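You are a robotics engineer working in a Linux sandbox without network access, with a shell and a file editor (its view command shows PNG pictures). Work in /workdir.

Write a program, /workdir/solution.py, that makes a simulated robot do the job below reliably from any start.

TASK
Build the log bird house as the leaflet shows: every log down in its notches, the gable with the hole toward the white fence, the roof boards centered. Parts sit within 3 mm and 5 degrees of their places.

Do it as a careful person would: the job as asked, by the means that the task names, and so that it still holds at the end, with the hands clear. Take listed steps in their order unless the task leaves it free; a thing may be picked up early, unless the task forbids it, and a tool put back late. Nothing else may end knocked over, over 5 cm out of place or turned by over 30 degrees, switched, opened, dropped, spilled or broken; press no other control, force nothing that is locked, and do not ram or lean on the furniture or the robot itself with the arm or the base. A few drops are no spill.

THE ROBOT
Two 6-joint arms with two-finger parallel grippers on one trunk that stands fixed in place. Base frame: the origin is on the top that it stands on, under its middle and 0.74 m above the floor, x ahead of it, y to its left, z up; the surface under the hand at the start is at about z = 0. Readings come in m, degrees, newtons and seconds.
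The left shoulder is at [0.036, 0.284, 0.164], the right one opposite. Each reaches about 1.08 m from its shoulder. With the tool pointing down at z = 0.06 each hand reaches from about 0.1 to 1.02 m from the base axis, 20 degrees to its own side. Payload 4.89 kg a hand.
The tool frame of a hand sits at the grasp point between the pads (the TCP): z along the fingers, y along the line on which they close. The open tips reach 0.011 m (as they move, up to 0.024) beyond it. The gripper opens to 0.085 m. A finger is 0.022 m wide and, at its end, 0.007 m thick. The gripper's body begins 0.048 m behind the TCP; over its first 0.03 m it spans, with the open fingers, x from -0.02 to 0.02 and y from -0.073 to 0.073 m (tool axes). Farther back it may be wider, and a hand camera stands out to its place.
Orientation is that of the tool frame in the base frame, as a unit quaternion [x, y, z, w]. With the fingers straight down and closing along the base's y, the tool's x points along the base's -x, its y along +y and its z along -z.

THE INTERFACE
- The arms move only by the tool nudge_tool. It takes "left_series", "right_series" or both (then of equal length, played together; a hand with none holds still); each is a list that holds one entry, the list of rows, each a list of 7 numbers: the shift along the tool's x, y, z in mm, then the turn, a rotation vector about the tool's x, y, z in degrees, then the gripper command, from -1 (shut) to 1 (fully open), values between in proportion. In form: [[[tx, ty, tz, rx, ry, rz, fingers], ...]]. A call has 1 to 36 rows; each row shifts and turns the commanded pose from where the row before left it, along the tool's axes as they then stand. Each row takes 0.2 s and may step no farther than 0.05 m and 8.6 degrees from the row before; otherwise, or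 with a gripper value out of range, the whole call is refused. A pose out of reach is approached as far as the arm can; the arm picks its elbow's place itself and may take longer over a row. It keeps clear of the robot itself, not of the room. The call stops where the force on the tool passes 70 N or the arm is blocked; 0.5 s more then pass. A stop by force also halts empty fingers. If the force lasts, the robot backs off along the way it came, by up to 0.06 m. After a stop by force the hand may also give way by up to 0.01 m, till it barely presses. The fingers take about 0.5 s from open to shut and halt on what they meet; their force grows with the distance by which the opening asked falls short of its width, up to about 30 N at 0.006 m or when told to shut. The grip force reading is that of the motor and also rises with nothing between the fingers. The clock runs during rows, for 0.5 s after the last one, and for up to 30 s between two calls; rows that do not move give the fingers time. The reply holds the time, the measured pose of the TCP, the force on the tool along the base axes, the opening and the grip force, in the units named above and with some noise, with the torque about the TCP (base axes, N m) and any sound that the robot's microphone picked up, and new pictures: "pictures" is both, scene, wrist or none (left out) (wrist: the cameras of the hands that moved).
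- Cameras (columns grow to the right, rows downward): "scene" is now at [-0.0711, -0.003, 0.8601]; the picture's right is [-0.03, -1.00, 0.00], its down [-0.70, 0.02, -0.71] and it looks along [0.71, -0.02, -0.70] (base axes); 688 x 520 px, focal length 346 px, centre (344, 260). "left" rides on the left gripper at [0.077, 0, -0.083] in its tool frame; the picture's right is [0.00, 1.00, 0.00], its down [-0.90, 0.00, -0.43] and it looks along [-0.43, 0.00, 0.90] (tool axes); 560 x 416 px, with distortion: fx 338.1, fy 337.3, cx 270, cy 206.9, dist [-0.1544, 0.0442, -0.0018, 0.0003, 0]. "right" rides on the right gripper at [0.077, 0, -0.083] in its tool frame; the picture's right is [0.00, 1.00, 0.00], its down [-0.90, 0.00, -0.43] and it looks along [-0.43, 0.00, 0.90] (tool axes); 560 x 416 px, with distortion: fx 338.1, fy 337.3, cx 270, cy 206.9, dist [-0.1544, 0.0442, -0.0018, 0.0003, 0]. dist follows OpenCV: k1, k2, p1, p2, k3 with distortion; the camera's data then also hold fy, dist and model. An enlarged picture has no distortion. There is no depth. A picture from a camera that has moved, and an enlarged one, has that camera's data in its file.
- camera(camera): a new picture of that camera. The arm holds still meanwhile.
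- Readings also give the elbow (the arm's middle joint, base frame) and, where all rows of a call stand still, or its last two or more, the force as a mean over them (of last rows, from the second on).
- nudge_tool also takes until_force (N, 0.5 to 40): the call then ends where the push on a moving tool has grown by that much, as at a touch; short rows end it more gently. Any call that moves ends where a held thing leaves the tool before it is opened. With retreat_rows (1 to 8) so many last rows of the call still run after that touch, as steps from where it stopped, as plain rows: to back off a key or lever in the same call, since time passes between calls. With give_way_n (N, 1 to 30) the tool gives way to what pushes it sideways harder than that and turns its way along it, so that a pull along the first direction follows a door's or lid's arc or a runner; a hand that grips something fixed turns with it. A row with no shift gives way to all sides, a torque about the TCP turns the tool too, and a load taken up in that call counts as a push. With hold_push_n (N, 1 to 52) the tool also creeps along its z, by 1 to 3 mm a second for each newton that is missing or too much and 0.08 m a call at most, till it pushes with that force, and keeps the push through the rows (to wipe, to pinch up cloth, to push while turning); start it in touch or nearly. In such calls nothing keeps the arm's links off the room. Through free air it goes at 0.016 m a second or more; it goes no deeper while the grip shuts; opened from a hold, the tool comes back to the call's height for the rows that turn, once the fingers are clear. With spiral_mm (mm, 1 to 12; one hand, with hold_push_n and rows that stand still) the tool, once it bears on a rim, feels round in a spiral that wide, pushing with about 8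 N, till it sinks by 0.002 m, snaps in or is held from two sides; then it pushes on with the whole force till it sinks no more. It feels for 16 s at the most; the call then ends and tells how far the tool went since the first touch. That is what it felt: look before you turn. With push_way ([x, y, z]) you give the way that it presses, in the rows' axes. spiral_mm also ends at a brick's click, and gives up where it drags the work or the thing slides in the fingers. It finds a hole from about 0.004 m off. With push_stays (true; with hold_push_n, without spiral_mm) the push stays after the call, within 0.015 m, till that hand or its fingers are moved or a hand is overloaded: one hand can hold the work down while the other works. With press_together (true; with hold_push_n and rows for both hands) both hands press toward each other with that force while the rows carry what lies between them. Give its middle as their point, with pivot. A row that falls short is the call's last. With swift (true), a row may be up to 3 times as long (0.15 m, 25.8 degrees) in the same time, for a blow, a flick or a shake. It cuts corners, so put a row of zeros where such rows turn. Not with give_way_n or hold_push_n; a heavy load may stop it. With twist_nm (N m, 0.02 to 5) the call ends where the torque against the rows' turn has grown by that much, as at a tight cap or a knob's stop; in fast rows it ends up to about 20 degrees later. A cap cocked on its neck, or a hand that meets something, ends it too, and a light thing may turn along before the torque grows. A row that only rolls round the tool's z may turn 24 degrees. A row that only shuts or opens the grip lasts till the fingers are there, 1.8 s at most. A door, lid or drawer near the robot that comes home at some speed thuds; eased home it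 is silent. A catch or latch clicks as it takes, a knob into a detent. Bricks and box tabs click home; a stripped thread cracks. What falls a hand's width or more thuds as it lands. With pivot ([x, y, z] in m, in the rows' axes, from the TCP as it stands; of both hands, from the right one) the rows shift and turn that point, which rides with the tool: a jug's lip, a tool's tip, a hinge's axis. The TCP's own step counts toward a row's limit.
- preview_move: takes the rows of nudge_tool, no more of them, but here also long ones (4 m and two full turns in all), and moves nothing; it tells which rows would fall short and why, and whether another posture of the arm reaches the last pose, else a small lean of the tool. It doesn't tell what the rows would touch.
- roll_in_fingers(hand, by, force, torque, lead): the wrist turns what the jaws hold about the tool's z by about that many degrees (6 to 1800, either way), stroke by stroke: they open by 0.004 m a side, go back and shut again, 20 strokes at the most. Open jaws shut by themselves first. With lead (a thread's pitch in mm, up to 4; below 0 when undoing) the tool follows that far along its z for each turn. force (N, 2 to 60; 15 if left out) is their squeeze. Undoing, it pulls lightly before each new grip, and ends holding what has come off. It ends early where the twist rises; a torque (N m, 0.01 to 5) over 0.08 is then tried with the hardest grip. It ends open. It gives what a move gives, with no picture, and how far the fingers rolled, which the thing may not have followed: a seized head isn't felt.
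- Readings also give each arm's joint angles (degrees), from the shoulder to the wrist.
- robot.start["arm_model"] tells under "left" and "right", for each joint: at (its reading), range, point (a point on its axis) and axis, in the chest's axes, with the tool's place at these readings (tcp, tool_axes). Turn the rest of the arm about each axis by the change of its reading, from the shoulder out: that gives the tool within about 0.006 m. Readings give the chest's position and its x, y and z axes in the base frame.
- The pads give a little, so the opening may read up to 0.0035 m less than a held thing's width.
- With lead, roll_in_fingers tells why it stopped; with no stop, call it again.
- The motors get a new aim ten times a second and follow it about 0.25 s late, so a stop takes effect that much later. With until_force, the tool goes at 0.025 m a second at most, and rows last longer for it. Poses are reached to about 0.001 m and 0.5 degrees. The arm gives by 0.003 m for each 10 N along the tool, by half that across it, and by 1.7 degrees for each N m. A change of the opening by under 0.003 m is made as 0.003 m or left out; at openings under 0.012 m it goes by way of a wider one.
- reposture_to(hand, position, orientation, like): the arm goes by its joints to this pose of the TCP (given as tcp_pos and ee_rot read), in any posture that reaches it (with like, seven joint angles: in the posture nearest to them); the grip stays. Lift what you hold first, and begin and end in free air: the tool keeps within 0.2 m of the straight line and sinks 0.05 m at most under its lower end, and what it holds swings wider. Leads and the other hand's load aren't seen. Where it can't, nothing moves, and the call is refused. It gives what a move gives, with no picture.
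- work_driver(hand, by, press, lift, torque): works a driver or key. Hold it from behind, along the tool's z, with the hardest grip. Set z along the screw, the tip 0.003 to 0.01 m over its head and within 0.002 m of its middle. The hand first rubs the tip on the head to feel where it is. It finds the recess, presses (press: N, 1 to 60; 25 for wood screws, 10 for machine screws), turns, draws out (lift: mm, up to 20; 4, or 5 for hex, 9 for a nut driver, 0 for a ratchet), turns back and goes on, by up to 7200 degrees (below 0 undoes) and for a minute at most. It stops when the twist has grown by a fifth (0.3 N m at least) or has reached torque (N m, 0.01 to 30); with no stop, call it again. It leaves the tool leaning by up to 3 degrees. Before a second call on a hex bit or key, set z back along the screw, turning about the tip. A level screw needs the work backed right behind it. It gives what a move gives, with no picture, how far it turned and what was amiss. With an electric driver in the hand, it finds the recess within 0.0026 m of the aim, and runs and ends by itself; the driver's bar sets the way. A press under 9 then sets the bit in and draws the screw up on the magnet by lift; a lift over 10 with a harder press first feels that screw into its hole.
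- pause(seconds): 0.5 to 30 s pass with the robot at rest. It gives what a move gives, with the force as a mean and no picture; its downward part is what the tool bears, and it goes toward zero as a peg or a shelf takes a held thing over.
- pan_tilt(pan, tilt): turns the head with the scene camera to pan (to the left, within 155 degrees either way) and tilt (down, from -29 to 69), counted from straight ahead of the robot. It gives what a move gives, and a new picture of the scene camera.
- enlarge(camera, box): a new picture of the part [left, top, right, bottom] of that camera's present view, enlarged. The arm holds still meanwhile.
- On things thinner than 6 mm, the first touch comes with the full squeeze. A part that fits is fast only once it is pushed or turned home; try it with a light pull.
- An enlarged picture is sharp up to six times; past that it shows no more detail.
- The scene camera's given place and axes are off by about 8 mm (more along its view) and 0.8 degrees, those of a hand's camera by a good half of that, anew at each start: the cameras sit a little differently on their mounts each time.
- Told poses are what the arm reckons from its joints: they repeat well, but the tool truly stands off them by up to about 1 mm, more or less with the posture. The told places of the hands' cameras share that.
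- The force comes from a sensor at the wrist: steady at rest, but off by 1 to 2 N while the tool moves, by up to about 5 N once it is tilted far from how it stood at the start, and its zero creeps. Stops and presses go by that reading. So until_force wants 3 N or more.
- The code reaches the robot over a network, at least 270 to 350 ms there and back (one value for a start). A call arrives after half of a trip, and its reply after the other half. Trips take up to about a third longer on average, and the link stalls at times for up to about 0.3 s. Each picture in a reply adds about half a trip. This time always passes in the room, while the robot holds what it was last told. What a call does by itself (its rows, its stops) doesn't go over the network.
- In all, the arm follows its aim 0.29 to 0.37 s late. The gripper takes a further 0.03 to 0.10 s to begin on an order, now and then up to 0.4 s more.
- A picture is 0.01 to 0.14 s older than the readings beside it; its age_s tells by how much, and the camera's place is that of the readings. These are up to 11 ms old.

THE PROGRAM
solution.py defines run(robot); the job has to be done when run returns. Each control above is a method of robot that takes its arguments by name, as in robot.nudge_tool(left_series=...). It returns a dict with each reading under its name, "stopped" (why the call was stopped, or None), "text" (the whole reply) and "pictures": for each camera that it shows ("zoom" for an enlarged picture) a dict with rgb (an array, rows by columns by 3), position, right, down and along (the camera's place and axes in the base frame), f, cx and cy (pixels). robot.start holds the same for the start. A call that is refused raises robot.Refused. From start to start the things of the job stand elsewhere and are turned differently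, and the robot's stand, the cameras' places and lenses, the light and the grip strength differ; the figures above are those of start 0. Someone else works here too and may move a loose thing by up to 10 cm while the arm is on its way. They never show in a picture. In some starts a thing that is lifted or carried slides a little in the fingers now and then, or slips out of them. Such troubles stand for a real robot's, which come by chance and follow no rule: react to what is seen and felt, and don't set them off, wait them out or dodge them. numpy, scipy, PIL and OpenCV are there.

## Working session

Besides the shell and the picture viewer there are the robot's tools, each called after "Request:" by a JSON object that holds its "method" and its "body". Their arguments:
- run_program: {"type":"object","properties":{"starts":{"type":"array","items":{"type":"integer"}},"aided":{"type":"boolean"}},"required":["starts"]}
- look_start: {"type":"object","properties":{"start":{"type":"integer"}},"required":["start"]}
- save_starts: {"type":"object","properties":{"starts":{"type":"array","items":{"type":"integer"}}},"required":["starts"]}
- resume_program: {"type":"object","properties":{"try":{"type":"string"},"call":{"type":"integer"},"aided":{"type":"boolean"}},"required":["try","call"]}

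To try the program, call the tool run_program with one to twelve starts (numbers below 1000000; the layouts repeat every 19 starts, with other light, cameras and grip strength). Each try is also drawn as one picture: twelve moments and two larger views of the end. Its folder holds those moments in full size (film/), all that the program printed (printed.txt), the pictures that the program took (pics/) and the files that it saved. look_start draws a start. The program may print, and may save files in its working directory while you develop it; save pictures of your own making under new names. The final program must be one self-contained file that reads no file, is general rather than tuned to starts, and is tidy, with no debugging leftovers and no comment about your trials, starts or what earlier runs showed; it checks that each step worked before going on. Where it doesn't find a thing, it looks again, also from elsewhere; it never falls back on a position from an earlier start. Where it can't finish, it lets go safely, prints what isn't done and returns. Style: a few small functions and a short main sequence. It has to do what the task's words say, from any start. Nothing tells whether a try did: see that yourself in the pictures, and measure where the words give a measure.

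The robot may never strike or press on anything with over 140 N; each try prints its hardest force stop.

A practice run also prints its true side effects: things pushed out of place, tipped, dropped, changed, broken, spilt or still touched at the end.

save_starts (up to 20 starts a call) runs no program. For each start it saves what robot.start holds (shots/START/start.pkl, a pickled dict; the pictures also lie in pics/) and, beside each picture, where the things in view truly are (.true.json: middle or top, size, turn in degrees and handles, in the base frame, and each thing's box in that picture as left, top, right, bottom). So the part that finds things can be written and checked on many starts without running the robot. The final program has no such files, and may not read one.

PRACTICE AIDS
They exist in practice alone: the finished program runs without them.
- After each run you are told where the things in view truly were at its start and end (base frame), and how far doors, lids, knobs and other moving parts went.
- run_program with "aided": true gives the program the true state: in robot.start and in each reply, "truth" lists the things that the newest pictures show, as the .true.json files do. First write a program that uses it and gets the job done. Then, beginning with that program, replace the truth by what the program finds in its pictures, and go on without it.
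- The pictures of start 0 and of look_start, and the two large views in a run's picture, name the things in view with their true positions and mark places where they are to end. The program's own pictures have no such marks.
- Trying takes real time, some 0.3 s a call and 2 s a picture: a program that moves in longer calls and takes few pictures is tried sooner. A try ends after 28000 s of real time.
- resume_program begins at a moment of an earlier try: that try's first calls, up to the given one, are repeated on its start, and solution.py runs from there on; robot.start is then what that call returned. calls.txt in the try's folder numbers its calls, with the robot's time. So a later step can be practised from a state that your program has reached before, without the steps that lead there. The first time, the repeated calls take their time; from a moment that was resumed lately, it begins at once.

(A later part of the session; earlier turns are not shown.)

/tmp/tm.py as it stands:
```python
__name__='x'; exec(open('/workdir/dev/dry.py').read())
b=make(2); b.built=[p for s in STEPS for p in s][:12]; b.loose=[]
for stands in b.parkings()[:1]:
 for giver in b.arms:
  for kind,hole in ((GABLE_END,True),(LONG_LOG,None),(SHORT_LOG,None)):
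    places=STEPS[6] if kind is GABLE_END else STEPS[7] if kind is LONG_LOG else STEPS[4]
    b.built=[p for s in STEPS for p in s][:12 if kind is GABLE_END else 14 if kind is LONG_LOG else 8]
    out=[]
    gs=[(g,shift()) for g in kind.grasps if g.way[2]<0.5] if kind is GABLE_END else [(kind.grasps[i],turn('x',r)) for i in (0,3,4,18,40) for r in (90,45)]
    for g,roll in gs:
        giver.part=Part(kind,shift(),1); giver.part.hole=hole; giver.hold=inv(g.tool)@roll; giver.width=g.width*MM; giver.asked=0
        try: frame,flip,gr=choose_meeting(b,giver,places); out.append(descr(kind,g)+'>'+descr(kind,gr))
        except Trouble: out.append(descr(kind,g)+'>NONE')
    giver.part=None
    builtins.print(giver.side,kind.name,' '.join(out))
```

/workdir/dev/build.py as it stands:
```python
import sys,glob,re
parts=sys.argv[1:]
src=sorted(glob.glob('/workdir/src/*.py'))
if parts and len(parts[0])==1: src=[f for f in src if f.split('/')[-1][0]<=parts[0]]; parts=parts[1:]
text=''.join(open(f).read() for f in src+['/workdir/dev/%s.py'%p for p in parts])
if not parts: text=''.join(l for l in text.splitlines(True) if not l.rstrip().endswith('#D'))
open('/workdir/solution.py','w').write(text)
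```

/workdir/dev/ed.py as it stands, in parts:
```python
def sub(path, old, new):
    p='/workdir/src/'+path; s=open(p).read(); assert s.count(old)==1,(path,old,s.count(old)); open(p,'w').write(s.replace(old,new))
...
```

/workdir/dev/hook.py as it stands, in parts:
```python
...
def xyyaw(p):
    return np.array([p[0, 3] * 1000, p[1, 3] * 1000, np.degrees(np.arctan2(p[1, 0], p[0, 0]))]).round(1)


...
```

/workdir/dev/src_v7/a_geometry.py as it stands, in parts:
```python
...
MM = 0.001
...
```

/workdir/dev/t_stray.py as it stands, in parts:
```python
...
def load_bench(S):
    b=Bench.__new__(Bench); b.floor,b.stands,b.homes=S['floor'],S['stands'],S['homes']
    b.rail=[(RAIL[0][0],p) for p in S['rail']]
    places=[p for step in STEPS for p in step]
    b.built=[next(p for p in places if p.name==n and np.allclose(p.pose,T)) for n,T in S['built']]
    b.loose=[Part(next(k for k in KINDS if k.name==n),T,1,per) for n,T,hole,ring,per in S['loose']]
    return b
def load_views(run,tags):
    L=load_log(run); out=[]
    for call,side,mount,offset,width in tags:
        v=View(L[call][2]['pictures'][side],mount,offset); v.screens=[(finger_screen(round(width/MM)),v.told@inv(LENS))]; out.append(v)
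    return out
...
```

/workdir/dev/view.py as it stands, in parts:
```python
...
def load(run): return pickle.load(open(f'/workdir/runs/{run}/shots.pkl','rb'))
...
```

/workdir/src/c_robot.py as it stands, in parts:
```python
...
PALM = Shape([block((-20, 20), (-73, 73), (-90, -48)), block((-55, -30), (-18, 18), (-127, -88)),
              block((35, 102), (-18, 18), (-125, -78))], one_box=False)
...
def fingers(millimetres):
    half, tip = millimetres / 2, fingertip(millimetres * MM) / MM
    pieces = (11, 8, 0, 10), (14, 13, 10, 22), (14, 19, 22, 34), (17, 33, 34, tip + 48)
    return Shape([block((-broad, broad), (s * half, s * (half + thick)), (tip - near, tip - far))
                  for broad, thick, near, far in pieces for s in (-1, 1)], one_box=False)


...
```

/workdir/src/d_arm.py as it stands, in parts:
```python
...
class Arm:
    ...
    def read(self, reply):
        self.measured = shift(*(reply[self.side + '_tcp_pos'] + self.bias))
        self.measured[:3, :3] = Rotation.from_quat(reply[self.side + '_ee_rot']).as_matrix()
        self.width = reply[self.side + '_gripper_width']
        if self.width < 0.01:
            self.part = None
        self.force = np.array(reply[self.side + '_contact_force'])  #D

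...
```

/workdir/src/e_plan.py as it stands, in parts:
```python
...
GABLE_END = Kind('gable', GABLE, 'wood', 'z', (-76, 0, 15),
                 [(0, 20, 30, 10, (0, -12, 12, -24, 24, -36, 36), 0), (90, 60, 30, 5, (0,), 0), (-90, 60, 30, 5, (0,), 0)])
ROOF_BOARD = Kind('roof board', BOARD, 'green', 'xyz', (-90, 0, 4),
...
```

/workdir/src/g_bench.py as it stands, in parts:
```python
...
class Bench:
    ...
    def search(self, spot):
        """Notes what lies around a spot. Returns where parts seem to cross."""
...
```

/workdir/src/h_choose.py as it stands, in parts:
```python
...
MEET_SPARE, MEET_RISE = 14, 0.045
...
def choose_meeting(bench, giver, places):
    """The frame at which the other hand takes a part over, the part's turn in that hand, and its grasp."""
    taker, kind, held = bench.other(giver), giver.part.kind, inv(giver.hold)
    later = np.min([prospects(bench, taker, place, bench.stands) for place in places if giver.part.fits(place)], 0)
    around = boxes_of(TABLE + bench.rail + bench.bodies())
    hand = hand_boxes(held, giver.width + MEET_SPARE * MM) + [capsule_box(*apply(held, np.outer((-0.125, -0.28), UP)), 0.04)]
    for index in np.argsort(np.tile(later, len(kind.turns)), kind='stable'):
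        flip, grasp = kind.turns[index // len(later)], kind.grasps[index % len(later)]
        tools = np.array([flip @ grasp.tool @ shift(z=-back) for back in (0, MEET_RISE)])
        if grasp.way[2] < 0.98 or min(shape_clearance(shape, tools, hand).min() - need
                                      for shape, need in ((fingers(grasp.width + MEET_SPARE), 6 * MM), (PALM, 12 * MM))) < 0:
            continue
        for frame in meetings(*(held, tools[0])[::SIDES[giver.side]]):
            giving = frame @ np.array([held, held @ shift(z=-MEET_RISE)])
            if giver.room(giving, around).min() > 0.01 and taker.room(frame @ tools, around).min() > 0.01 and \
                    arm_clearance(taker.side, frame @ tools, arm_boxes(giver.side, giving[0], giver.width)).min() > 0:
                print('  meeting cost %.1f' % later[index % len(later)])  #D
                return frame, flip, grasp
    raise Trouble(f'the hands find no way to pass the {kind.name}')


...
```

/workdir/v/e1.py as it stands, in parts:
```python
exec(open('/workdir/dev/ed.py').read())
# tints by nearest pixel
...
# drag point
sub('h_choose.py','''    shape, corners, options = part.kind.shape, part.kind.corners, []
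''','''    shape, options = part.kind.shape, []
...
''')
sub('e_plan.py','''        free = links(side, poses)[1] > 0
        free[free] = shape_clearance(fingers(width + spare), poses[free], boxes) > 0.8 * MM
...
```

```bash
cd /workdir && cat > /tmp/e4.py <<'E'
exec(open('/workdir/dev/ed.py').read())
sub('e_plan.py', "(90, 60, 30, 5, (0,), 0), (-90, 60, 30, 5, (0,), 0)])", "(90, 60, 30, 5, (-11, 11), 0), (-90, 60, 30, 5, (-11, 11), 0)])")
sub('h_choose.py', "((fingers(grasp.width + MEET_SPARE), 6 * MM), (PALM, 12 * MM))", "((fingers(grasp.width + MEET_SPARE), 7 * MM), (PALM, 12 * MM))")
E
python3 /tmp/e4.py; python3 /tmp/tm.py | sed 's#/r-\?90##g' | cut -c1-620
```

```text
left gable -11/+0>+36/+35 -11/-8>-24/-16 -11/+8>+36/+35 -11/-16>-24/-16 -11/+16>+36/+35 -11/-25>+24/+25 -11/+25>+24/+35 -11/-35>+24/+25 -11/+35>+24/+35 -11/-45>+24/+25 -11/+45>+24/+35 -11/-55>+24/+25 -11/+55>+36/+35 +11/+0>+24/+25 +11/-8>+24/+25 +11/+8>+24/+25 +11/-16>+36/+35 +11/+16>+24/+25 +11/-25>+36/+45 +11/+25>+24/+25 +11/-35>+24/+25 +11/+35>+12/+35 +11/-45>+24/+25 +11/+45>+12/+35 +11/-55>+24/+25 +11/+55>+24/+35 -11/+0>+24/+25 -11/-8>+24/+25 -11/+8>+24/+25 -11/-16>+24/+25 -11/+16>+36/+35 -11/-25>+24/+25 -11/+25>+36/+45 -11/-35>+24/+25 -11/+35>+24/+25 -11/-45>+24/+25 -11/+45>+24/+25 -11/-55>+24/+25 -11/+55>+2
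left long log +0/+0>+30/+35 +0/+0>+30/+45 +0/-16>+30/+25 +0/-16>+30/+35 +0/+16>+30/+25 +0/+16>+30/+45 -10/-25>+20/+25 -10/-25>+30/+25 -20/-8>+20/+25 -20/-8>+10/+35
left short log +0/+0>+65/+45 +0/+0>+65/+45 +0/-16>+20/+35 +0/-16>+65/+45 +0/+16>+20/+35 +0/+16>+65/+45 -10/-25>+10/+45 -10/-25>+20/+25 -20/-8>+10/+35 -20/-8>+10/+35
right gable -11/+0>+24/+25 -11/-8>+12/+25 -11/+8>+24/+25 -11/-16>+12/+16 -11/+16>+36/+35 -11/-25>+12/+16 -11/+25>-36/-16 -11/-35>+12/+16 -11/+35>+24/+25 -11/-45>+12/+16 -11/+45>+24/+25 -11/-55>-12/+0 -11/+55>-36/+0 +11/+0>-36/-8 +11/-8>+36/+35 +11/+8>-24/-8 +11/-16>+36/+35 +11/+16>-24/-8 +11/-25>+24/+35 +11/+25>-24/+0 +11/-35>+24/+25 +11/+35>+12/+16 +11/-45>+24/+25 +11/+45>+12/+16 +11/-55>-36/+0 +11/+55>-12/+0 -11/+0>-36/-8 -11/-8>-24/-8 -11/+8>+36/+35 -11/-16>-24/-8 -11/+16>+36/+35 -11/-25>-24/-8 -11/+25>+24/+35 -11/-35>+12/+16 -11/+35>+24/+35 -11/-45>+12/+16 -11/+45>+24/+35 -11/-55>+0/+25 -11/+55>+12/+45 +11/+0
right long log +0/+0>+30/+35 +0/+0>+80/+35 +0/-16>+30/+16 +0/-16>+30/+35 +0/+16>+30/+25 +0/+16>+80/+35 -10/-25>+20/+16 -10/-25>+30/+25 -20/-8>+20/+16 -20/-8>-30/-16
right short log +0/+0>+30/+35 +0/+0>+30/+45 +0/-16>+30/+8 +0/-16>+30/+35 +0/+16>-30/-8 +0/+16>+30/+45 -10/-25>+20/+8 -10/-25>-30/+16 -20/-8>+10/+16 -20/-8>+10/+35
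```

```bash
cd /workdir && cat > dev/t_loose.py <<'E'
__name__='x'; exec(open('/workdir/dev/t_stray.py').read())
np.set_printoptions(precision=2,suppress=True,linewidth=200)
note=keep=lambda *a:None
print=lambda *a: builtins.print(*a) if 'guess' not in str(a[0]) and 'fits' not in str(a[0]) else None
for f in sys.argv[1:]:
    f,_,before=f.partition(':')
    run=f.split('/')[-2]; S=pickle.load(open(f,'rb')); views=load_views(run,S['views'])
    b=load_bench(pickle.load(open(f'/workdir/runs/{run}/{before}','rb')) if before else S)
    b.view_from_above=lambda *a:[]; b.views_around=lambda spot:views
    print(f,[(p.kind.name[0],xyyaw(p.pose).round().tolist(),p.perched) for p in b.loose])
    t=time.time(); print(b.search(S['spot']),'%.0fs'%(time.time()-t))
    print('  ->',[(p.kind.name[0],(p.pose[:3,3]/MM).round().tolist(),p.perched) for p in b.loose])
E
ls runs/020_start45/stray* | sed 's#.*/##' | sort -V | tr '\n' ' '; ls runs/020_start45/state* | sed 's#.*/##' | sort -V | tr '\n' ' '
```

```text
stray356_gable.pkl stray427_long.pkl stray427_roof.pkl stray475_roof.pkl stray482_roof.pkl stray490_long.pkl stray498_long.pkl stray504_long.pkl stray514_long.pkl stray521_long.pkl stray527_long.pkl stray534_long.pkl stray548_long.pkl stray597_roof.pkl stray604_roof.pkl stray612_long.pkl stray618_long.pkl stray624_long.pkl stray634_long.pkl stray641_long.pkl stray647_long.pkl stray654_long.pkl stray668_long.pkl stray717_roof.pkl stray724_roof.pkl stray732_long.pkl stray740_long.pkl stray746_long.pkl stray753_long.pkl stray759_long.pkl stray765_long.pkl stray772_long.pkl stray786_long.pkl stray838_roof.pkl stray844_roof.pkl stray853_long.pkl stray853_roof.pkl stray955_roof.pkl stray1008_roof.pkl stray1014_roof.pkl stray1023_roof.pkl stray1030_roof.pkl stray1068_roof.pkl stray1116_roof.pkl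 stray1123_roof.pkl stray1171_roof.pkl stray1196_roof.pkl stray1238_roof.pkl stray1280_roof.pkl stray1352_roof.pkl state.pkl state66.pkl state83.pkl state122.pkl state138.pkl state154.pkl state171.pkl state188.pkl state204.pkl state220.pkl state236.pkl state252.pkl state268.pkl state293.pkl state332.pkl state358.pkl state374.pkl state390.pkl state534.pkl state654.pkl state772.pkl state853.pkl state882.pkl state908.pkl state931.pkl state1030.pkl state1052.pkl state1123.pkl state1139.pkl state1155.pkl state1171.pkl state1215.pkl state1238.pkl state1299.pkl state1313.pkl state1352.pkl state1366.pkl state1380.pkl state1394.pkl state1408.pkl state1422.pkl 
```

```bash
cd /workdir && R=runs/020_start45; python3 dev/t_loose.py $R/stray427_long.pkl:state390.pkl $R/stray490_long.pkl:state390.pkl $R/stray853_long.pkl:state390.pkl $R/stray1123_roof.pkl $R/stray1171_roof.pkl:state1155.pkl runs/020_start44/stray925_roof.pkl:state902.pkl 2>&1 | cut -c1-250
```

```text
runs/020_start45/stray427_long.pkl [('r', [870.0, 302.0, -3.0], False), ('r', [887.0, 388.0, -1.0], False), ('r', [892.0, 229.0, 5.0], False), ('l', [836.0, -84.0, -5.0], False), ('r', [889.0, 528.0, -44.0], False)]
loose 3  gone [] heaps []
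[] 2s
  -> [('r', [870.0, 302.0, 4.0], False), ('r', [887.0, 388.0, 4.0], False), ('r', [892.0, 229.0, 4.0], False), ('l', [836.0, -84.0, 11.0], False), ('r', [889.0, 528.0, 4.0], False)]
runs/020_start45/stray490_long.pkl [('r', [870.0, 302.0, -3.0], False), ('r', [887.0, 388.0, -1.0], False), ('r', [892.0, 229.0, 5.0], False), ('l', [836.0, -84.0, -5.0], False), ('r', [889.0, 528.0, -44.0], False)]
loose 3  gone [] heaps []
[] 1s
  -> [('r', [870.0, 302.0, 4.0], False), ('r', [887.0, 388.0, 4.0], False), ('r', [892.0, 229.0, 4.0], False), ('l', [836.0, -84.0, 11.0], False), ('r', [889.0, 528.0, 4.0], False)]
runs/020_start45/stray853_long.pkl [('r', [870.0, 302.0, -3.0], False), ('r', [887.0, 388.0, -1.0], False), ('r', [892.0, 229.0, 5.0], False), ('l', [836.0, -84.0, -5.0], False), ('r', [889.0, 528.0, -44.0], False)]
loose 3 r [870. 301.  -3.] 0.82 | r [893. 230.   4.] 0.68 gone [] heaps [array([0.79, 0.24, 0.01])]
[array([0.79, 0.24, 0.01])] 3s
  -> [('r', [887.0, 388.0, 4.0], False), ('l', [836.0, -84.0, 11.0], False), ('r', [889.0, 528.0, 4.0], False), ('r', [870.0, 301.0, 4.0], False), ('r', [893.0, 230.0, 4.0], False)]
runs/020_start45/stray1123_roof.pkl [('r', [887.0, 388.0, -2.0], False), ('r', [892.0, 227.0, 4.0], True)]
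loose 3  gone [] heaps []
stray roof board [0.68 0.14 0.  ] 3 0.32 [819.5  111.62 123.53 -36.23  -2.82   1.44]
[] 8s
  -> [('r', [887.0, 388.0, 4.0], False), ('r', [892.0, 227.0, 20.0], True)]
runs/020_start45/stray1171_roof.pkl [('r', [892.0, 227.0, 4.0], True)]
loose 3 r [892. 227.   5.] 0.55 gone [] heaps [array([0.89, 0.26, 0.  ])]
[array([0.89, 0.26, 0.  ])] 2s
  -> [('r', [892.0, 227.0, 4.0], False)]
runs/020_start44/stray925_roof.pkl [('r', [890.0, 396.0, 12.0], False), ('r', [904.0, 230.0, 3.0], False), ('r', [888.0, 303.0, 5.0], True)]
loose 3 r [838. 229.  12.] 0.88* | r [888. 304.   5.] 0.81 gone [array([904., 230.,   3.])] heaps []
[] 2s
  -> [('r', [890.0, 396.0, 4.0], False), ('r', [838.0, 229.0, 4.0], False), ('r', [888.0, 304.0, 4.0], False)]
```

```bash
cd /workdir && cp -r src dev/src_v8 && python3 dev/build.py j hook && python3 -c "import ast;ast.parse(open('solution.py').read())" && grep -c "test drop" solution.py
```

```text
0
```

Request:
{"method": "run_program", "body": {"starts": [190,191,192,193,194,198,201,202,204,205,207,208]}}

```text
start 190: the program ran to its end; ended at 1628 s after 571 calls; force stops 0; side effects: none; picture: runs/021_start190/film.png
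truly, at the start (base frame, m): bird house floor middle [0.824, 0.031, 0.022], turned 93.0 degrees; short log middle [0.71, -0.106, 0.011], turned 174.0 degrees; short log middle [0.721, -0.192, 0.011], turned -159.0 degrees; short log middle [0.738, -0.331, 0.011], turned 7.0 degrees; short log middle [0.719, -0.272, 0.011], turned 171.0 degrees; short log middle [0.685, -0.479, 0.011], turned 5.0 degrees; short log middle [0.687, -0.407, 0.011], turned 159.0 degrees; long log middle [0.907, -0.117, 0.011], turned 178.0 degrees; long log middle [0.926, -0.173, 0.011], turned 173.0 degrees; long log middle [0.919, -0.219, 0.011], turned -180.0 degrees; long log middle [0.918, -0.266, 0.011], turned -179.0 degrees; long log middle [0.921, -0.469, 0.011], turned -152.0 degrees; long log middle [0.929, -0.344, 0.011], turned 25.0 degrees; long log middle [0.835, 0.163, 0.011], turned -176.0 degrees; entrance gable middle [0.73, 0.285, 0.03], turned 102.0 degrees; plain gable middle [0.654, 0.206, 0.03], turned 79.0 degrees
truly, at the end (base frame, m): bird house floor middle [0.824, 0.031, 0.022], turned 93.0 degrees; short log middle [0.747, 0.027, 0.033], turned -87.0 degrees; short log middle [0.867, 0.033, 0.055], turned 93.0 degrees; short log middle [0.747, 0.027, 0.077], turned 93.0 degrees; short log middle [0.867, 0.033, 0.077], turned 93.0 degrees; short log middle [0.747, 0.028, 0.055], turned 93.0 degrees; short log middle [0.867, 0.032, 0.033], turned 93.0 degrees; long log middle [0.805, 0.075, 0.044], turned -177.0 degrees; long log middle [0.807, 0.031, 0.146], turned -177.0 degrees; long log middle [0.809, -0.014, 0.066], turned -177.0 degrees; long log middle [0.809, -0.015, 0.088], turned -177.0 degrees; long log middle [0.805, 0.075, 0.088], turned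 -177.0 degrees; long log middle [0.805, 0.075, 0.066], turned 3.0 degrees; long log middle [0.81, -0.015, 0.044], turned -177.0 degrees; entrance gable middle [0.867, 0.033, 0.118], turned -87.0 degrees; plain gable middle [0.747, 0.028, 0.118], turned 93.0 degrees
Looking again: the right hand missed its part.
Looking again: the part slipped out of the left hand.
The bird house is built.

start 191: the program ran to its end; ended at 1265 s after 475 calls; force stops 0; side effects: none; picture: runs/021_start191/film.png
truly, at the start (base frame, m): bird house floor middle [0.877, 0.027, 0.022], turned 87.0 degrees; short log middle [0.663, -0.102, 0.011], turned 175.0 degrees; short log middle [0.697, -0.175, 0.011], turned 169.0 degrees; short log middle [0.676, -0.377, 0.011], turned 7.0 degrees; short log middle [0.714, -0.273, 0.011], turned 180.0 degrees; short log middle [0.69, -0.229, 0.011], turned 1.0 degrees; short log middle [0.641, -0.486, 0.011], turned -7.0 degrees; long log middle [0.933, -0.106, 0.011], turned 178.0 degrees; long log middle [0.917, -0.155, 0.011], turned 176.0 degrees; long log middle [0.907, -0.222, 0.011], turned -179.0 degrees; long log middle [0.798, -0.317, 0.011], turned -179.0 degrees; long log middle [0.93, -0.479, 0.011], turned 152.0 degrees; long log middle [0.887, -0.364, 0.011], turned -174.0 degrees; long log middle [0.835, 0.167, 0.011], turned -171.0 degrees; entrance gable middle [0.613, 0.112, 0.03], turned -87.0 degrees; plain gable middle [0.675, 0.25, 0.03], turned -97.0 degrees
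truly, at the end (base frame, m): bird house floor middle [0.877, 0.027, 0.022], turned 87.0 degrees; short log middle [0.92, 0.024, 0.055], turned 87.0 degrees; short log middle [0.92, 0.024, 0.033], turned 87.0 degrees; short log middle [0.8, 0.03, 0.055], turned 87.0 degrees; short log middle [0.801, 0.03, 0.077], turned -92.0 degrees; short log middle [0.92, 0.025, 0.077], turned -92.0 degrees; short log middle [0.8, 0.031, 0.033], turned -93.0 degrees; long log middle [0.858, -0.017, 0.044], turned 177.0 degrees; long log middle [0.858, -0.018, 0.066], turned 178.0 degrees; long log middle [0.86, 0.027, 0.146], turned 178.0 degrees; long log middle [0.863, 0.072, 0.066], turned -3.0 degrees; long log middle [0.862, 0.072, 0.088], turned 178.0 degrees; long log middle [0.859, -0.018, 0.088], turned -2.0 degrees; long log middle [0.862, 0.073, 0.044], turned 177.0 degrees; entrance gable middle [0.92, 0.025, 0.118], turned -92.0 degrees; plain gable middle [0.8, 0.029, 0.118], turned -91.0 degrees
Looking again: the right hand missed its part.
The bird house is built.

start 192: the program ran to its end; ended at 1521 s after 569 calls; force stops 0; side effects: none; picture: runs/021_start192/film.png
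truly, at the start (base frame, m): bird house floor middle [0.839, 0.034, 0.022], turned -95.0 degrees; short log middle [0.719, -0.097, 0.011], turned -175.0 degrees; short log middle [0.711, -0.176, 0.011], turned -178.0 degrees; short log middle [0.652, -0.255, 0.011], turned 159.0 degrees; short log middle [0.649, 0.013, 0.011], turned 76.0 degrees; short log middle [0.643, -0.34, 0.011], turned -174.0 degrees; short log middle [0.621, -0.459, 0.011], turned -153.0 degrees; long log middle [0.919, -0.108, 0.011], turned 177.0 degrees; long log middle [0.913, -0.177, 0.011], turned 179.0 degrees; long log middle [0.899, -0.238, 0.011], turned 173.0 degrees; long log middle [0.868, -0.465, 0.011], turned -177.0 degrees; long log middle [0.921, -0.313, 0.011], turned -173.0 degrees; long log middle [0.931, -0.368, 0.011], turned 179.0 degrees; long log middle [0.905, 0.162, 0.011], turned -179.0 degrees; entrance gable middle [0.738, 0.444, 0.03], turned 70.0 degrees; plain gable middle [0.679, 0.192, 0.03], turned 85.0 degrees
truly, at the end (base frame, m): bird house floor middle [0.839, 0.034, 0.022], turned -95.0 degrees; short log middle [0.797, 0.037, 0.033], turned -95.0 degrees; short log middle [0.917, 0.028, 0.077], turned 84.0 degrees; short log middle [0.916, 0.027, 0.055], turned 85.0 degrees; short log middle [0.797, 0.038, 0.077], turned -95.0 degrees; short log middle [0.797, 0.038, 0.055], turned 85.0 degrees; short log middle [0.917, 0.027, 0.033], turned -95.0 degrees; long log middle [0.861, 0.078, 0.066], turned 175.0 degrees; long log middle [0.853, -0.012, 0.088], turned 175.0 degrees; long log middle [0.853, -0.012, 0.044], turned -5.0 degrees; long log middle [0.853, -0.012, 0.066], turned -5.0 degrees; long log middle [0.858, 0.033, 0.146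], turned 175.0 degrees; long log middle [0.861, 0.077, 0.088], turned 175.0 degrees; long log middle [0.861, 0.077, 0.044], turned 175.0 degrees; entrance gable middle [0.798, 0.038, 0.118], turned -95.0 degrees; plain gable middle [0.917, 0.027, 0.118], turned 85.0 degrees
Looking again: the right hand missed its part.
Looking again: the right arm did not get through (stopped in row 8 (right hand): the held thing left the tool; the commanded pose is now the measured one).
The bird house is built.

start 193: the program ran to its end; ended at 1518 s after 550 calls; force stops 0; side effects: none; picture: runs/021_start193/film.png
truly, at the start (base frame, m): bird house floor middle [0.837, 0.049, 0.022], turned 92.0 degrees; short log middle [0.636, -0.12, 0.011], turned 62.0 degrees; short log middle [0.633, 0.042, 0.011], turned 50.0 degrees; short log middle [0.645, -0.233, 0.011], turned 178.0 degrees; short log middle [0.696, -0.284, 0.011], turned 175.0 degrees; short log middle [0.684, -0.354, 0.011], turned -5.0 degrees; short log middle [0.588, -0.427, 0.011], turned -23.0 degrees; long log middle [0.874, -0.126, 0.011], turned -2.0 degrees; long log middle [0.836, -0.17, 0.011], turned 179.0 degrees; long log middle [0.912, -0.226, 0.011], turned -178.0 degrees; long log middle [0.923, -0.281, 0.011], turned -176.0 degrees; long log middle [0.905, -0.33, 0.011], turned -180.0 degrees; long log middle [0.883, -0.448, 0.011], turned -123.0 degrees; long log middle [0.865, 0.289, 0.011], turned 6.0 degrees; entrance gable middle [0.609, 0.264, 0.03], turned 95.0 degrees; plain gable middle [0.681, 0.277, 0.03], turned 73.0 degrees
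truly, at the end (base frame, m): bird house floor middle [0.837, 0.049, 0.022], turned 92.0 degrees; short log middle [0.76, 0.047, 0.033], turned 92.0 degrees; short log middle [0.879, 0.05, 0.033], turned -89.0 degrees; short log middle [0.879, 0.05, 0.055], turned 92.0 degrees; short log middle [0.88, 0.051, 0.077], turned 92.0 degrees; short log middle [0.759, 0.047, 0.055], turned -88.0 degrees; short log middle [0.76, 0.047, 0.077], turned 92.0 degrees; long log middle [0.818, 0.093, 0.044], turned 2.0 degrees; long log middle [0.821, 0.004, 0.066], turned -178.0 degrees; long log middle [0.821, 0.049, 0.146], turned -178.0 degrees; long log middle [0.819, 0.094, 0.088], turned -178.0 degrees; long log middle [0.822, 0.004, 0.088], turned -178.0 degrees; long log middle [0.818, 0.094, 0.066], turned 2.0 degrees; long log middle [0.821, 0.004, 0.044], turned 2.0 degrees; entrance gable middle [0.88, 0.051, 0.118], turned 92.0 degrees; plain gable middle [0.76, 0.046, 0.118], turned 92.0 degrees
Looking again: the left hand missed its part.
The bird house is built.

start 194: the program ran to its end; ended at 1439 s after 529 calls; force stops 0; side effects: none; picture: runs/021_start194/film.png
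truly, at the start (base frame, m): bird house floor middle [0.854, -0.03, 0.022], turned 89.0 degrees; short log middle [0.703, -0.153, 0.011], turned 180.0 degrees; short log middle [0.689, -0.2, 0.011], turned 175.0 degrees; short log middle [0.689, -0.262, 0.011], turned 0.0 degrees; short log middle [0.656, -0.333, 0.011], turned 6.0 degrees; short log middle [0.873, -0.554, 0.011], turned -166.0 degrees; short log middle [0.685, -0.533, 0.011], turned 99.0 degrees; long log middle [0.913, -0.168, 0.011], turned -178.0 degrees; long log middle [0.906, -0.223, 0.011], turned 178.0 degrees; long log middle [0.895, -0.272, 0.011], turned -174.0 degrees; long log middle [0.892, -0.327, 0.011], turned -175.0 degrees; long log middle [0.863, -0.386, 0.011], turned 177.0 degrees; long log middle [0.903, -0.467, 0.011], turned -171.0 degrees; long log middle [0.663, -0.025, 0.011], turned 118.0 degrees; entrance gable middle [0.769, 0.199, 0.03], turned 85.0 degrees; plain gable middle [0.688, 0.169, 0.03], turned -115.0 degrees
truly, at the end (base frame, m): bird house floor middle [0.854, -0.03, 0.022], turned 89.0 degrees; short log middle [0.777, -0.028, 0.033], turned -91.0 degrees; short log middle [0.897, -0.031, 0.055], turned 89.0 degrees; short log middle [0.897, -0.031, 0.033], turned -91.0 degrees; short log middle [0.777, -0.028, 0.055], turned 89.0 degrees; short log middle [0.777, -0.028, 0.077], turned -92.0 degrees; short log middle [0.897, -0.031, 0.077], turned -92.0 degrees; long log middle [0.838, 0.015, 0.044], turned 179.0 degrees; long log middle [0.838, -0.03, 0.146], turned 178.0 degrees; long log middle [0.839, 0.015, 0.066], turned 179.0 degrees; long log middle [0.839, 0.016, 0.088], turned -1.0 degrees; long log middle [0.836, -0.074, 0.088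], turned 179.0 degrees; long log middle [0.836, -0.074, 0.066], turned 178.0 degrees; long log middle [0.836, -0.074, 0.044], turned 179.0 degrees; entrance gable middle [0.897, -0.031, 0.118], turned 88.0 degrees; plain gable middle [0.777, -0.028, 0.118], turned -91.0 degrees
The bird house is built.

start 198: the program ran to its end; ended at 1480 s after 537 calls; force stops 0; side effects: none; picture: runs/021_start198/film.png
truly, at the start (base frame, m): bird house floor middle [0.812, 0.097, 0.022], turned 97.0 degrees; short log middle [0.62, 0.096, 0.011], turned -74.0 degrees; short log middle [0.737, -0.041, 0.011], turned -179.0 degrees; short log middle [0.79, -0.122, 0.011], turned -172.0 degrees; short log middle [0.725, -0.199, 0.011], turned 174.0 degrees; short log middle [0.661, -0.296, 0.011], turned 164.0 degrees; short log middle [0.711, -0.421, 0.011], turned 77.0 degrees; long log middle [0.921, -0.049, 0.011], turned 169.0 degrees; long log middle [0.602, -0.143, 0.011], turned 84.0 degrees; long log middle [0.906, -0.18, 0.011], turned -180.0 degrees; long log middle [0.907, -0.237, 0.011], turned 180.0 degrees; long log middle [0.905, -0.294, 0.011], turned 180.0 degrees; long log middle [0.872, -0.37, 0.011], turned 26.0 degrees; long log middle [1.009, 0.13, 0.011], turned 90.0 degrees; entrance gable middle [0.729, 0.322, 0.03], turned -120.0 degrees; plain gable middle [0.705, 0.474, 0.03], turned 20.0 degrees
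truly, at the end (base frame, m): bird house floor middle [0.812, 0.097, 0.022], turned 97.0 degrees; short log middle [0.855, 0.102, 0.033], turned 97.0 degrees; short log middle [0.736, 0.088, 0.033], turned 97.0 degrees; short log middle [0.855, 0.101, 0.077], turned 97.0 degrees; short log middle [0.855, 0.102, 0.055], turned 97.0 degrees; short log middle [0.736, 0.087, 0.055], turned 97.0 degrees; short log middle [0.736, 0.088, 0.077], turned 97.0 degrees; long log middle [0.801, 0.05, 0.044], turned -173.0 degrees; long log middle [0.79, 0.139, 0.044], turned 7.0 degrees; long log middle [0.796, 0.095, 0.146], turned -173.0 degrees; long log middle [0.801, 0.05, 0.088], turned -173.0 degrees; long log middle [0.79, 0.139, 0.088], turned -173.0 degrees; long log middle [0.801, 0.05, 0.066], turned 7.0 degrees; long log middle [0.79, 0.139, 0.066], turned -173.0 degrees; entrance gable middle [0.855, 0.102, 0.118], turned 97.0 degrees; plain gable middle [0.736, 0.087, 0.118], turned 97.0 degrees
Looking again: the left hand missed its part.
The bird house is built.

start 201: the program ran to its end; ended at 1544 s after 568 calls; force stops 0; side effects: none; picture: runs/021_start201/film.png
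truly, at the start (base frame, m): bird house floor middle [0.827, -0.093, 0.022], turned 92.0 degrees; short log middle [0.688, -0.215, 0.011], turned -177.0 degrees; short log middle [0.732, -0.28, 0.011], turned -179.0 degrees; short log middle [0.645, -0.056, 0.011], turned 81.0 degrees; short log middle [0.651, -0.354, 0.011], turned 167.0 degrees; short log middle [0.774, -0.547, 0.011], turned -67.0 degrees; short log middle [0.572, -0.538, 0.011], turned 168.0 degrees; long log middle [0.929, -0.222, 0.011], turned -175.0 degrees; long log middle [0.925, -0.269, 0.011], turned 179.0 degrees; long log middle [0.879, -0.326, 0.011], turned 179.0 degrees; long log middle [0.911, -0.385, 0.011], turned -179.0 degrees; long log middle [0.91, -0.427, 0.011], turned -179.0 degrees; long log middle [0.919, -0.57, 0.011], turned -145.0 degrees; long log middle [0.907, 0.131, 0.011], turned 4.0 degrees; entrance gable middle [0.767, 0.171, 0.03], turned 89.0 degrees; plain gable middle [0.631, 0.127, 0.03], turned 122.0 degrees
truly, at the end (base frame, m): bird house floor middle [0.827, -0.093, 0.022], turned 92.0 degrees; short log middle [0.87, -0.092, 0.033], turned 92.0 degrees; short log middle [0.752, -0.096, 0.077], turned -88.0 degrees; short log middle [0.75, -0.095, 0.033], turned 92.0 degrees; short log middle [0.871, -0.092, 0.077], turned -88.0 degrees; short log middle [0.87, -0.093, 0.055], turned 92.0 degrees; short log middle [0.751, -0.095, 0.055], turned -88.0 degrees; long log middle [0.809, -0.049, 0.044], turned -179.0 degrees; long log middle [0.81, -0.049, 0.066], turned -179.0 degrees; long log middle [0.813, -0.139, 0.088], turned -178.0 degrees; long log middle [0.812, -0.139, 0.066], turned -179.0 degrees; long log middle [0.81, -0.049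, 0.088], turned -178.0 degrees; long log middle [0.812, -0.138, 0.044], turned 1.0 degrees; long log middle [0.811, -0.095, 0.146], turned 2.0 degrees; entrance gable middle [0.871, -0.092, 0.118], turned 92.0 degrees; plain gable middle [0.751, -0.096, 0.118], turned -88.0 degrees
Looking again: the part slipped out of the right hand.
Looking again: the part slipped out of the left hand.
The bird house is built.

start 202: the program ran to its end; ended at 1287 s after 483 calls; force stops 0; side effects: none; picture: runs/021_start202/film.png
truly, at the start (base frame, m): bird house floor middle [0.802, 0.004, 0.022], turned 89.0 degrees; short log middle [0.699, -0.124, 0.011], turned -174.0 degrees; short log middle [0.691, -0.176, 0.011], turned 179.0 degrees; short log middle [0.667, -0.225, 0.011], turned 175.0 degrees; short log middle [0.709, -0.285, 0.011], turned 180.0 degrees; short log middle [0.715, -0.327, 0.011], turned -179.0 degrees; short log middle [0.622, -0.424, 0.011], turned 121.0 degrees; long log middle [0.93, -0.222, 0.011], turned 174.0 degrees; long log middle [0.956, 0.025, 0.011], turned 90.0 degrees; long log middle [0.911, -0.136, 0.011], turned 173.0 degrees; long log middle [0.898, -0.28, 0.011], turned 179.0 degrees; long log middle [0.896, -0.332, 0.011], turned -176.0 degrees; long log middle [0.874, -0.476, 0.011], turned 163.0 degrees; long log middle [0.615, 0.068, 0.011], turned 75.0 degrees; entrance gable middle [0.75, 0.213, 0.03], turned 102.0 degrees; plain gable middle [0.63, 0.272, 0.03], turned -75.0 degrees
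truly, at the end (base frame, m): bird house floor middle [0.802, 0.004, 0.022], turned 89.0 degrees; short log middle [0.725, 0.006, 0.033], turned 89.0 degrees; short log middle [0.845, 0.004, 0.055], turned -91.0 degrees; short log middle [0.725, 0.006, 0.055], turned -91.0 degrees; short log middle [0.844, 0.004, 0.077], turned 89.0 degrees; short log middle [0.725, 0.006, 0.077], turned -91.0 degrees; short log middle [0.845, 0.004, 0.033], turned 89.0 degrees; long log middle [0.784, -0.04, 0.066], turned 179.0 degrees; long log middle [0.785, 0.05, 0.044], turned 179.0 degrees; long log middle [0.786, 0.05, 0.066], turned 179.0 degrees; long log middle [0.785, 0.005, 0.146], turned 179.0 degrees; long log middle [0.785, 0.05, 0.088], turned 179.0 degrees; long log middle [0.784, -0.04, 0.088], turned 179.0 degrees; long log middle [0.784, -0.04, 0.044], turned 179.0 degrees; entrance gable middle [0.845, 0.004, 0.118], turned 89.0 degrees; plain gable middle [0.724, 0.006, 0.118], turned 89.0 degrees
The bird house is built.

start 204: the program ran to its end; ended at 1737 s after 617 calls; force stops 0; side effects: none; picture: runs/021_start204/film.png
truly, at the start (base frame, m): bird house floor middle [0.833, 0.03, 0.022], turned 90.0 degrees; short log middle [0.662, -0.01, 0.011], turned 88.0 degrees; short log middle [0.722, -0.154, 0.011], turned -31.0 degrees; short log middle [0.612, -0.072, 0.011], turned -96.0 degrees; short log middle [0.642, -0.259, 0.011], turned 175.0 degrees; short log middle [0.668, -0.32, 0.011], turned -171.0 degrees; short log middle [0.622, -0.449, 0.011], turned -79.0 degrees; long log middle [0.897, -0.111, 0.011], turned -1.0 degrees; long log middle [0.933, -0.179, 0.011], turned -178.0 degrees; long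 log middle [0.921, -0.244, 0.011], turned 171.0 degrees; long log middle [0.997, 0.053, 0.011], turned -103.0 degrees; long log middle [0.847, -0.391, 0.011], turned -167.0 degrees; long log middle [0.992, -0.436, 0.011], turned 97.0 degrees; long log middle [0.91, 0.17, 0.011], turned -179.0 degrees; entrance gable middle [0.773, 0.348, 0.03], turned 89.0 degrees; plain gable middle [0.657, 0.221, 0.03], turned -148.0 degrees
truly, at the end (base frame, m): bird house floor middle [0.833, 0.03, 0.022], turned 90.0 degrees; short log middle [0.755, 0.03, 0.033], turned 90.0 degrees; short log middle [0.875, 0.03, 0.033], turned -90.0 degrees; short log middle [0.756, 0.031, 0.055], turned -90.0 degrees; short log middle [0.875, 0.03, 0.055], turned 90.0 degrees; short log middle [0.876, 0.03, 0.077], turned 90.0 degrees; short log middle [0.756, 0.029, 0.077], turned 90.0 degrees; long log middle [0.815, -0.014, 0.044], turned 0.0 degrees; long log middle [0.816, 0.075, 0.066], turned -180.0 degrees; long log middle [0.816, -0.016, 0.088], turned -180.0 degrees; long log middle [0.816, 0.029, 0.146], turned 0.0 degrees; long log middle [0.816, -0.015, 0.066], turned -180.0 degrees; long log middle [0.816, 0.074, 0.088], turned -180.0 degrees; long log middle [0.816, 0.075, 0.044], turned 180.0 degrees; entrance gable middle [0.876, 0.03, 0.118], turned -90.0 degrees; plain gable middle [0.756, 0.029, 0.118], turned -90.0 degrees
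Looking again: the right hand missed its part.
Looking again: the part slipped out of the left hand.
The bird house is built.

start 205: the program ran to its end; ended at 1695 s after 596 calls; force stops 0; side effects: none; picture: runs/021_start205/film.png
truly, at the start (base frame, m): bird house floor middle [0.863, 0.027, 0.022], turned 84.0 degrees; short log middle [0.7, -0.112, 0.011], turned -172.0 degrees; short log middle [0.706, -0.16, 0.011], turned -177.0 degrees; short log middle [0.659, -0.219, 0.011], turned 2.0 degrees; short log middle [0.715, -0.27, 0.011], turned -177.0 degrees; short log middle [0.666, -0.327, 0.011], turned 173.0 degrees; short log middle [0.678, -0.405, 0.011], turned 177.0 degrees; long log middle [0.903, -0.12, 0.011], turned -176.0 degrees; long log middle [0.91, -0.168, 0.011], turned 179.0 degrees; long log middle [0.904, -0.249, 0.011], turned -8.0 degrees; long log middle [0.863, -0.457, 0.011], turned 13.0 degrees; long log middle [0.915, -0.318, 0.011], turned -171.0 degrees; long log middle [0.909, -0.388, 0.011], turned 173.0 degrees; long log middle [0.924, 0.173, 0.011], turned -177.0 degrees; entrance gable middle [0.655, 0.402, 0.03], turned 169.0 degrees; plain gable middle [0.74, 0.248, 0.03], turned 111.0 degrees
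truly, at the end (base frame, m): bird house floor middle [0.863, 0.027, 0.022], turned 84.0 degrees; short log middle [0.786, 0.036, 0.033], turned -96.0 degrees; short log middle [0.906, 0.023, 0.077], turned 84.0 degrees; short log middle [0.787, 0.036, 0.077], turned 84.0 degrees; short log middle [0.905, 0.023, 0.033], turned 84.0 degrees; short log middle [0.786, 0.036, 0.055], turned -96.0 degrees; short log middle [0.906, 0.023, 0.055], turned 84.0 degrees; long log middle [0.851, 0.074, 0.044], turned 174.0 degrees; long log middle [0.852, 0.075, 0.088], turned 174.0 degrees; long log middle [0.842, -0.015, 0.088], turned -6.0 degrees; long log middle [0.851, 0.074, 0.066], turned 174.0 degrees; long log middle [0.841, -0.015, 0.066], turned 174.0 degrees; long log middle [0.847, 0.029, 0.146], turned 174.0 degrees; long log middle [0.841, -0.015, 0.044], turned 174.0 degrees; entrance gable middle [0.907, 0.023, 0.118], turned -96.0 degrees; plain gable middle [0.787, 0.036, 0.118], turned -96.0 degrees
The bird house is built.

start 207: the program ran to its end; ended at 1383 s after 518 calls; force stops 0; side effects: none; picture: runs/021_start207/film.png
truly, at the start (base frame, m): bird house floor middle [0.833, 0.03, 0.022], turned 90.0 degrees; short log middle [0.69, -0.109, 0.011], turned 173.0 degrees; short log middle [0.676, -0.164, 0.011], turned -179.0 degrees; short log middle [0.711, -0.211, 0.011], turned -172.0 degrees; short log middle [0.608, -0.286, 0.011], turned -22.0 degrees; short log middle [0.776, -0.493, 0.011], turned -145.0 degrees; short log middle [0.602, -0.413, 0.011], turned 52.0 degrees; long log middle [0.929, -0.114, 0.011], turned -178.0 degrees; long log middle [0.929, -0.164, 0.011], turned -180.0 degrees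; long log middle [0.933, -0.224, 0.011], turned -177.0 degrees; long log middle [0.881, -0.272, 0.011], turned 175.0 degrees; long log middle [0.908, -0.336, 0.011], turned 177.0 degrees; long log middle [0.895, -0.381, 0.011], turned 179.0 degrees; long log middle [0.868, 0.164, 0.011], turned -171.0 degrees; entrance gable middle [0.747, 0.374, 0.03], turned -160.0 degrees; plain gable middle [0.632, 0.139, 0.03], turned 61.0 degrees
truly, at the end (base frame, m): bird house floor middle [0.833, 0.03, 0.022], turned 90.0 degrees; short log middle [0.756, 0.03, 0.055], turned -90.0 degrees; short log middle [0.876, 0.03, 0.055], turned 90.0 degrees; short log middle [0.756, 0.03, 0.077], turned -90.0 degrees; short log middle [0.876, 0.03, 0.033], turned -90.0 degrees; short log middle [0.876, 0.03, 0.077], turned 90.0 degrees; short log middle [0.756, 0.03, 0.033], turned 90.0 degrees; long log middle [0.816, 0.075, 0.044], turned 180.0 degrees; long log middle [0.816, 0.074, 0.088], turned -180.0 degrees; long log middle [0.817, 0.03, 0.146], turned -180.0 degrees; long log middle [0.816, 0.075, 0.066], turned 0.0 degrees; long log middle [0.816, -0.015, 0.088], turned 180.0 degrees; long log middle [0.816, -0.015, 0.066], turned 180.0 degrees; long log middle [0.816, -0.015, 0.044], turned -180.0 degrees; entrance gable middle [0.876, 0.03, 0.118], turned -91.0 degrees; plain gable middle [0.756, 0.03, 0.118], turned 90.0 degrees
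The bird house is built.

start 208: the program ran to its end; ended at 1725 s after 620 calls; force stops 0; side effects: none; picture: runs/021_start208/film.png
truly, at the start (base frame, m): bird house floor middle [0.901, 0.04, 0.022], turned 92.0 degrees; short log middle [0.712, -0.14, 0.011], turned -176.0 degrees; short log middle [0.673, -0.017, 0.011], turned -166.0 degrees; short log middle [0.717, -0.21, 0.011], turned 176.0 degrees; short log middle [0.695, -0.28, 0.011], turned -178.0 degrees; short log middle [0.692, -0.326, 0.011], turned -179.0 degrees; short log middle [0.684, -0.433, 0.011], turned 168.0 degrees; long log middle [0.902, -0.098, 0.011], turned -179.0 degrees; long log middle [0.918, -0.194, 0.011], turned -171.0 degrees; long log middle [0.871, -0.429, 0.011], turned 172.0 degrees; long log middle [0.925, -0.262, 0.011], turned 180.0 degrees; long log middle [0.92, -0.335, 0.011], turned -175.0 degrees; long log middle [0.902, -0.379, 0.011], turned 180.0 degrees; long log middle [0.889, 0.175, 0.011], turned 177.0 degrees; entrance gable middle [0.622, 0.348, 0.03], turned -167.0 degrees; plain gable middle [0.717, 0.148, 0.03], turned 69.0 degrees
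truly, at the end (base frame, m): bird house floor middle [0.901, 0.04, 0.022], turned 92.0 degrees; short log middle [0.824, 0.037, 0.055], turned -88.0 degrees; short log middle [0.943, 0.042, 0.033], turned -88.0 degrees; short log middle [0.943, 0.042, 0.055], turned -88.0 degrees; short log middle [0.823, 0.037, 0.077], turned 92.0 degrees; short log middle [0.943, 0.041, 0.077], turned 92.0 degrees; short log middle [0.823, 0.037, 0.033], turned 92.0 degrees; long log middle [0.885, -0.005, 0.044], turned -178.0 degrees; long log middle [0.882, 0.084, 0.066], turned -178.0 degrees; long log middle [0.885, -0.006, 0.066], turned 2.0 degrees; long log middle [0.886, -0.006, 0.088], turned -178.0 degrees; long log middle [0.881, 0.084, 0.088], turned -178.0 degrees; long log middle [0.884, 0.038, 0.146], turned -177.0 degrees; long log middle [0.882, 0.084, 0.044], turned -178.0 degrees; entrance gable middle [0.944, 0.041, 0.118], turned -87.0 degrees; plain gable middle [0.823, 0.036, 0.118], turned 93.0 degrees
Looking again: the left hand missed its part.
The bird house is built.
```

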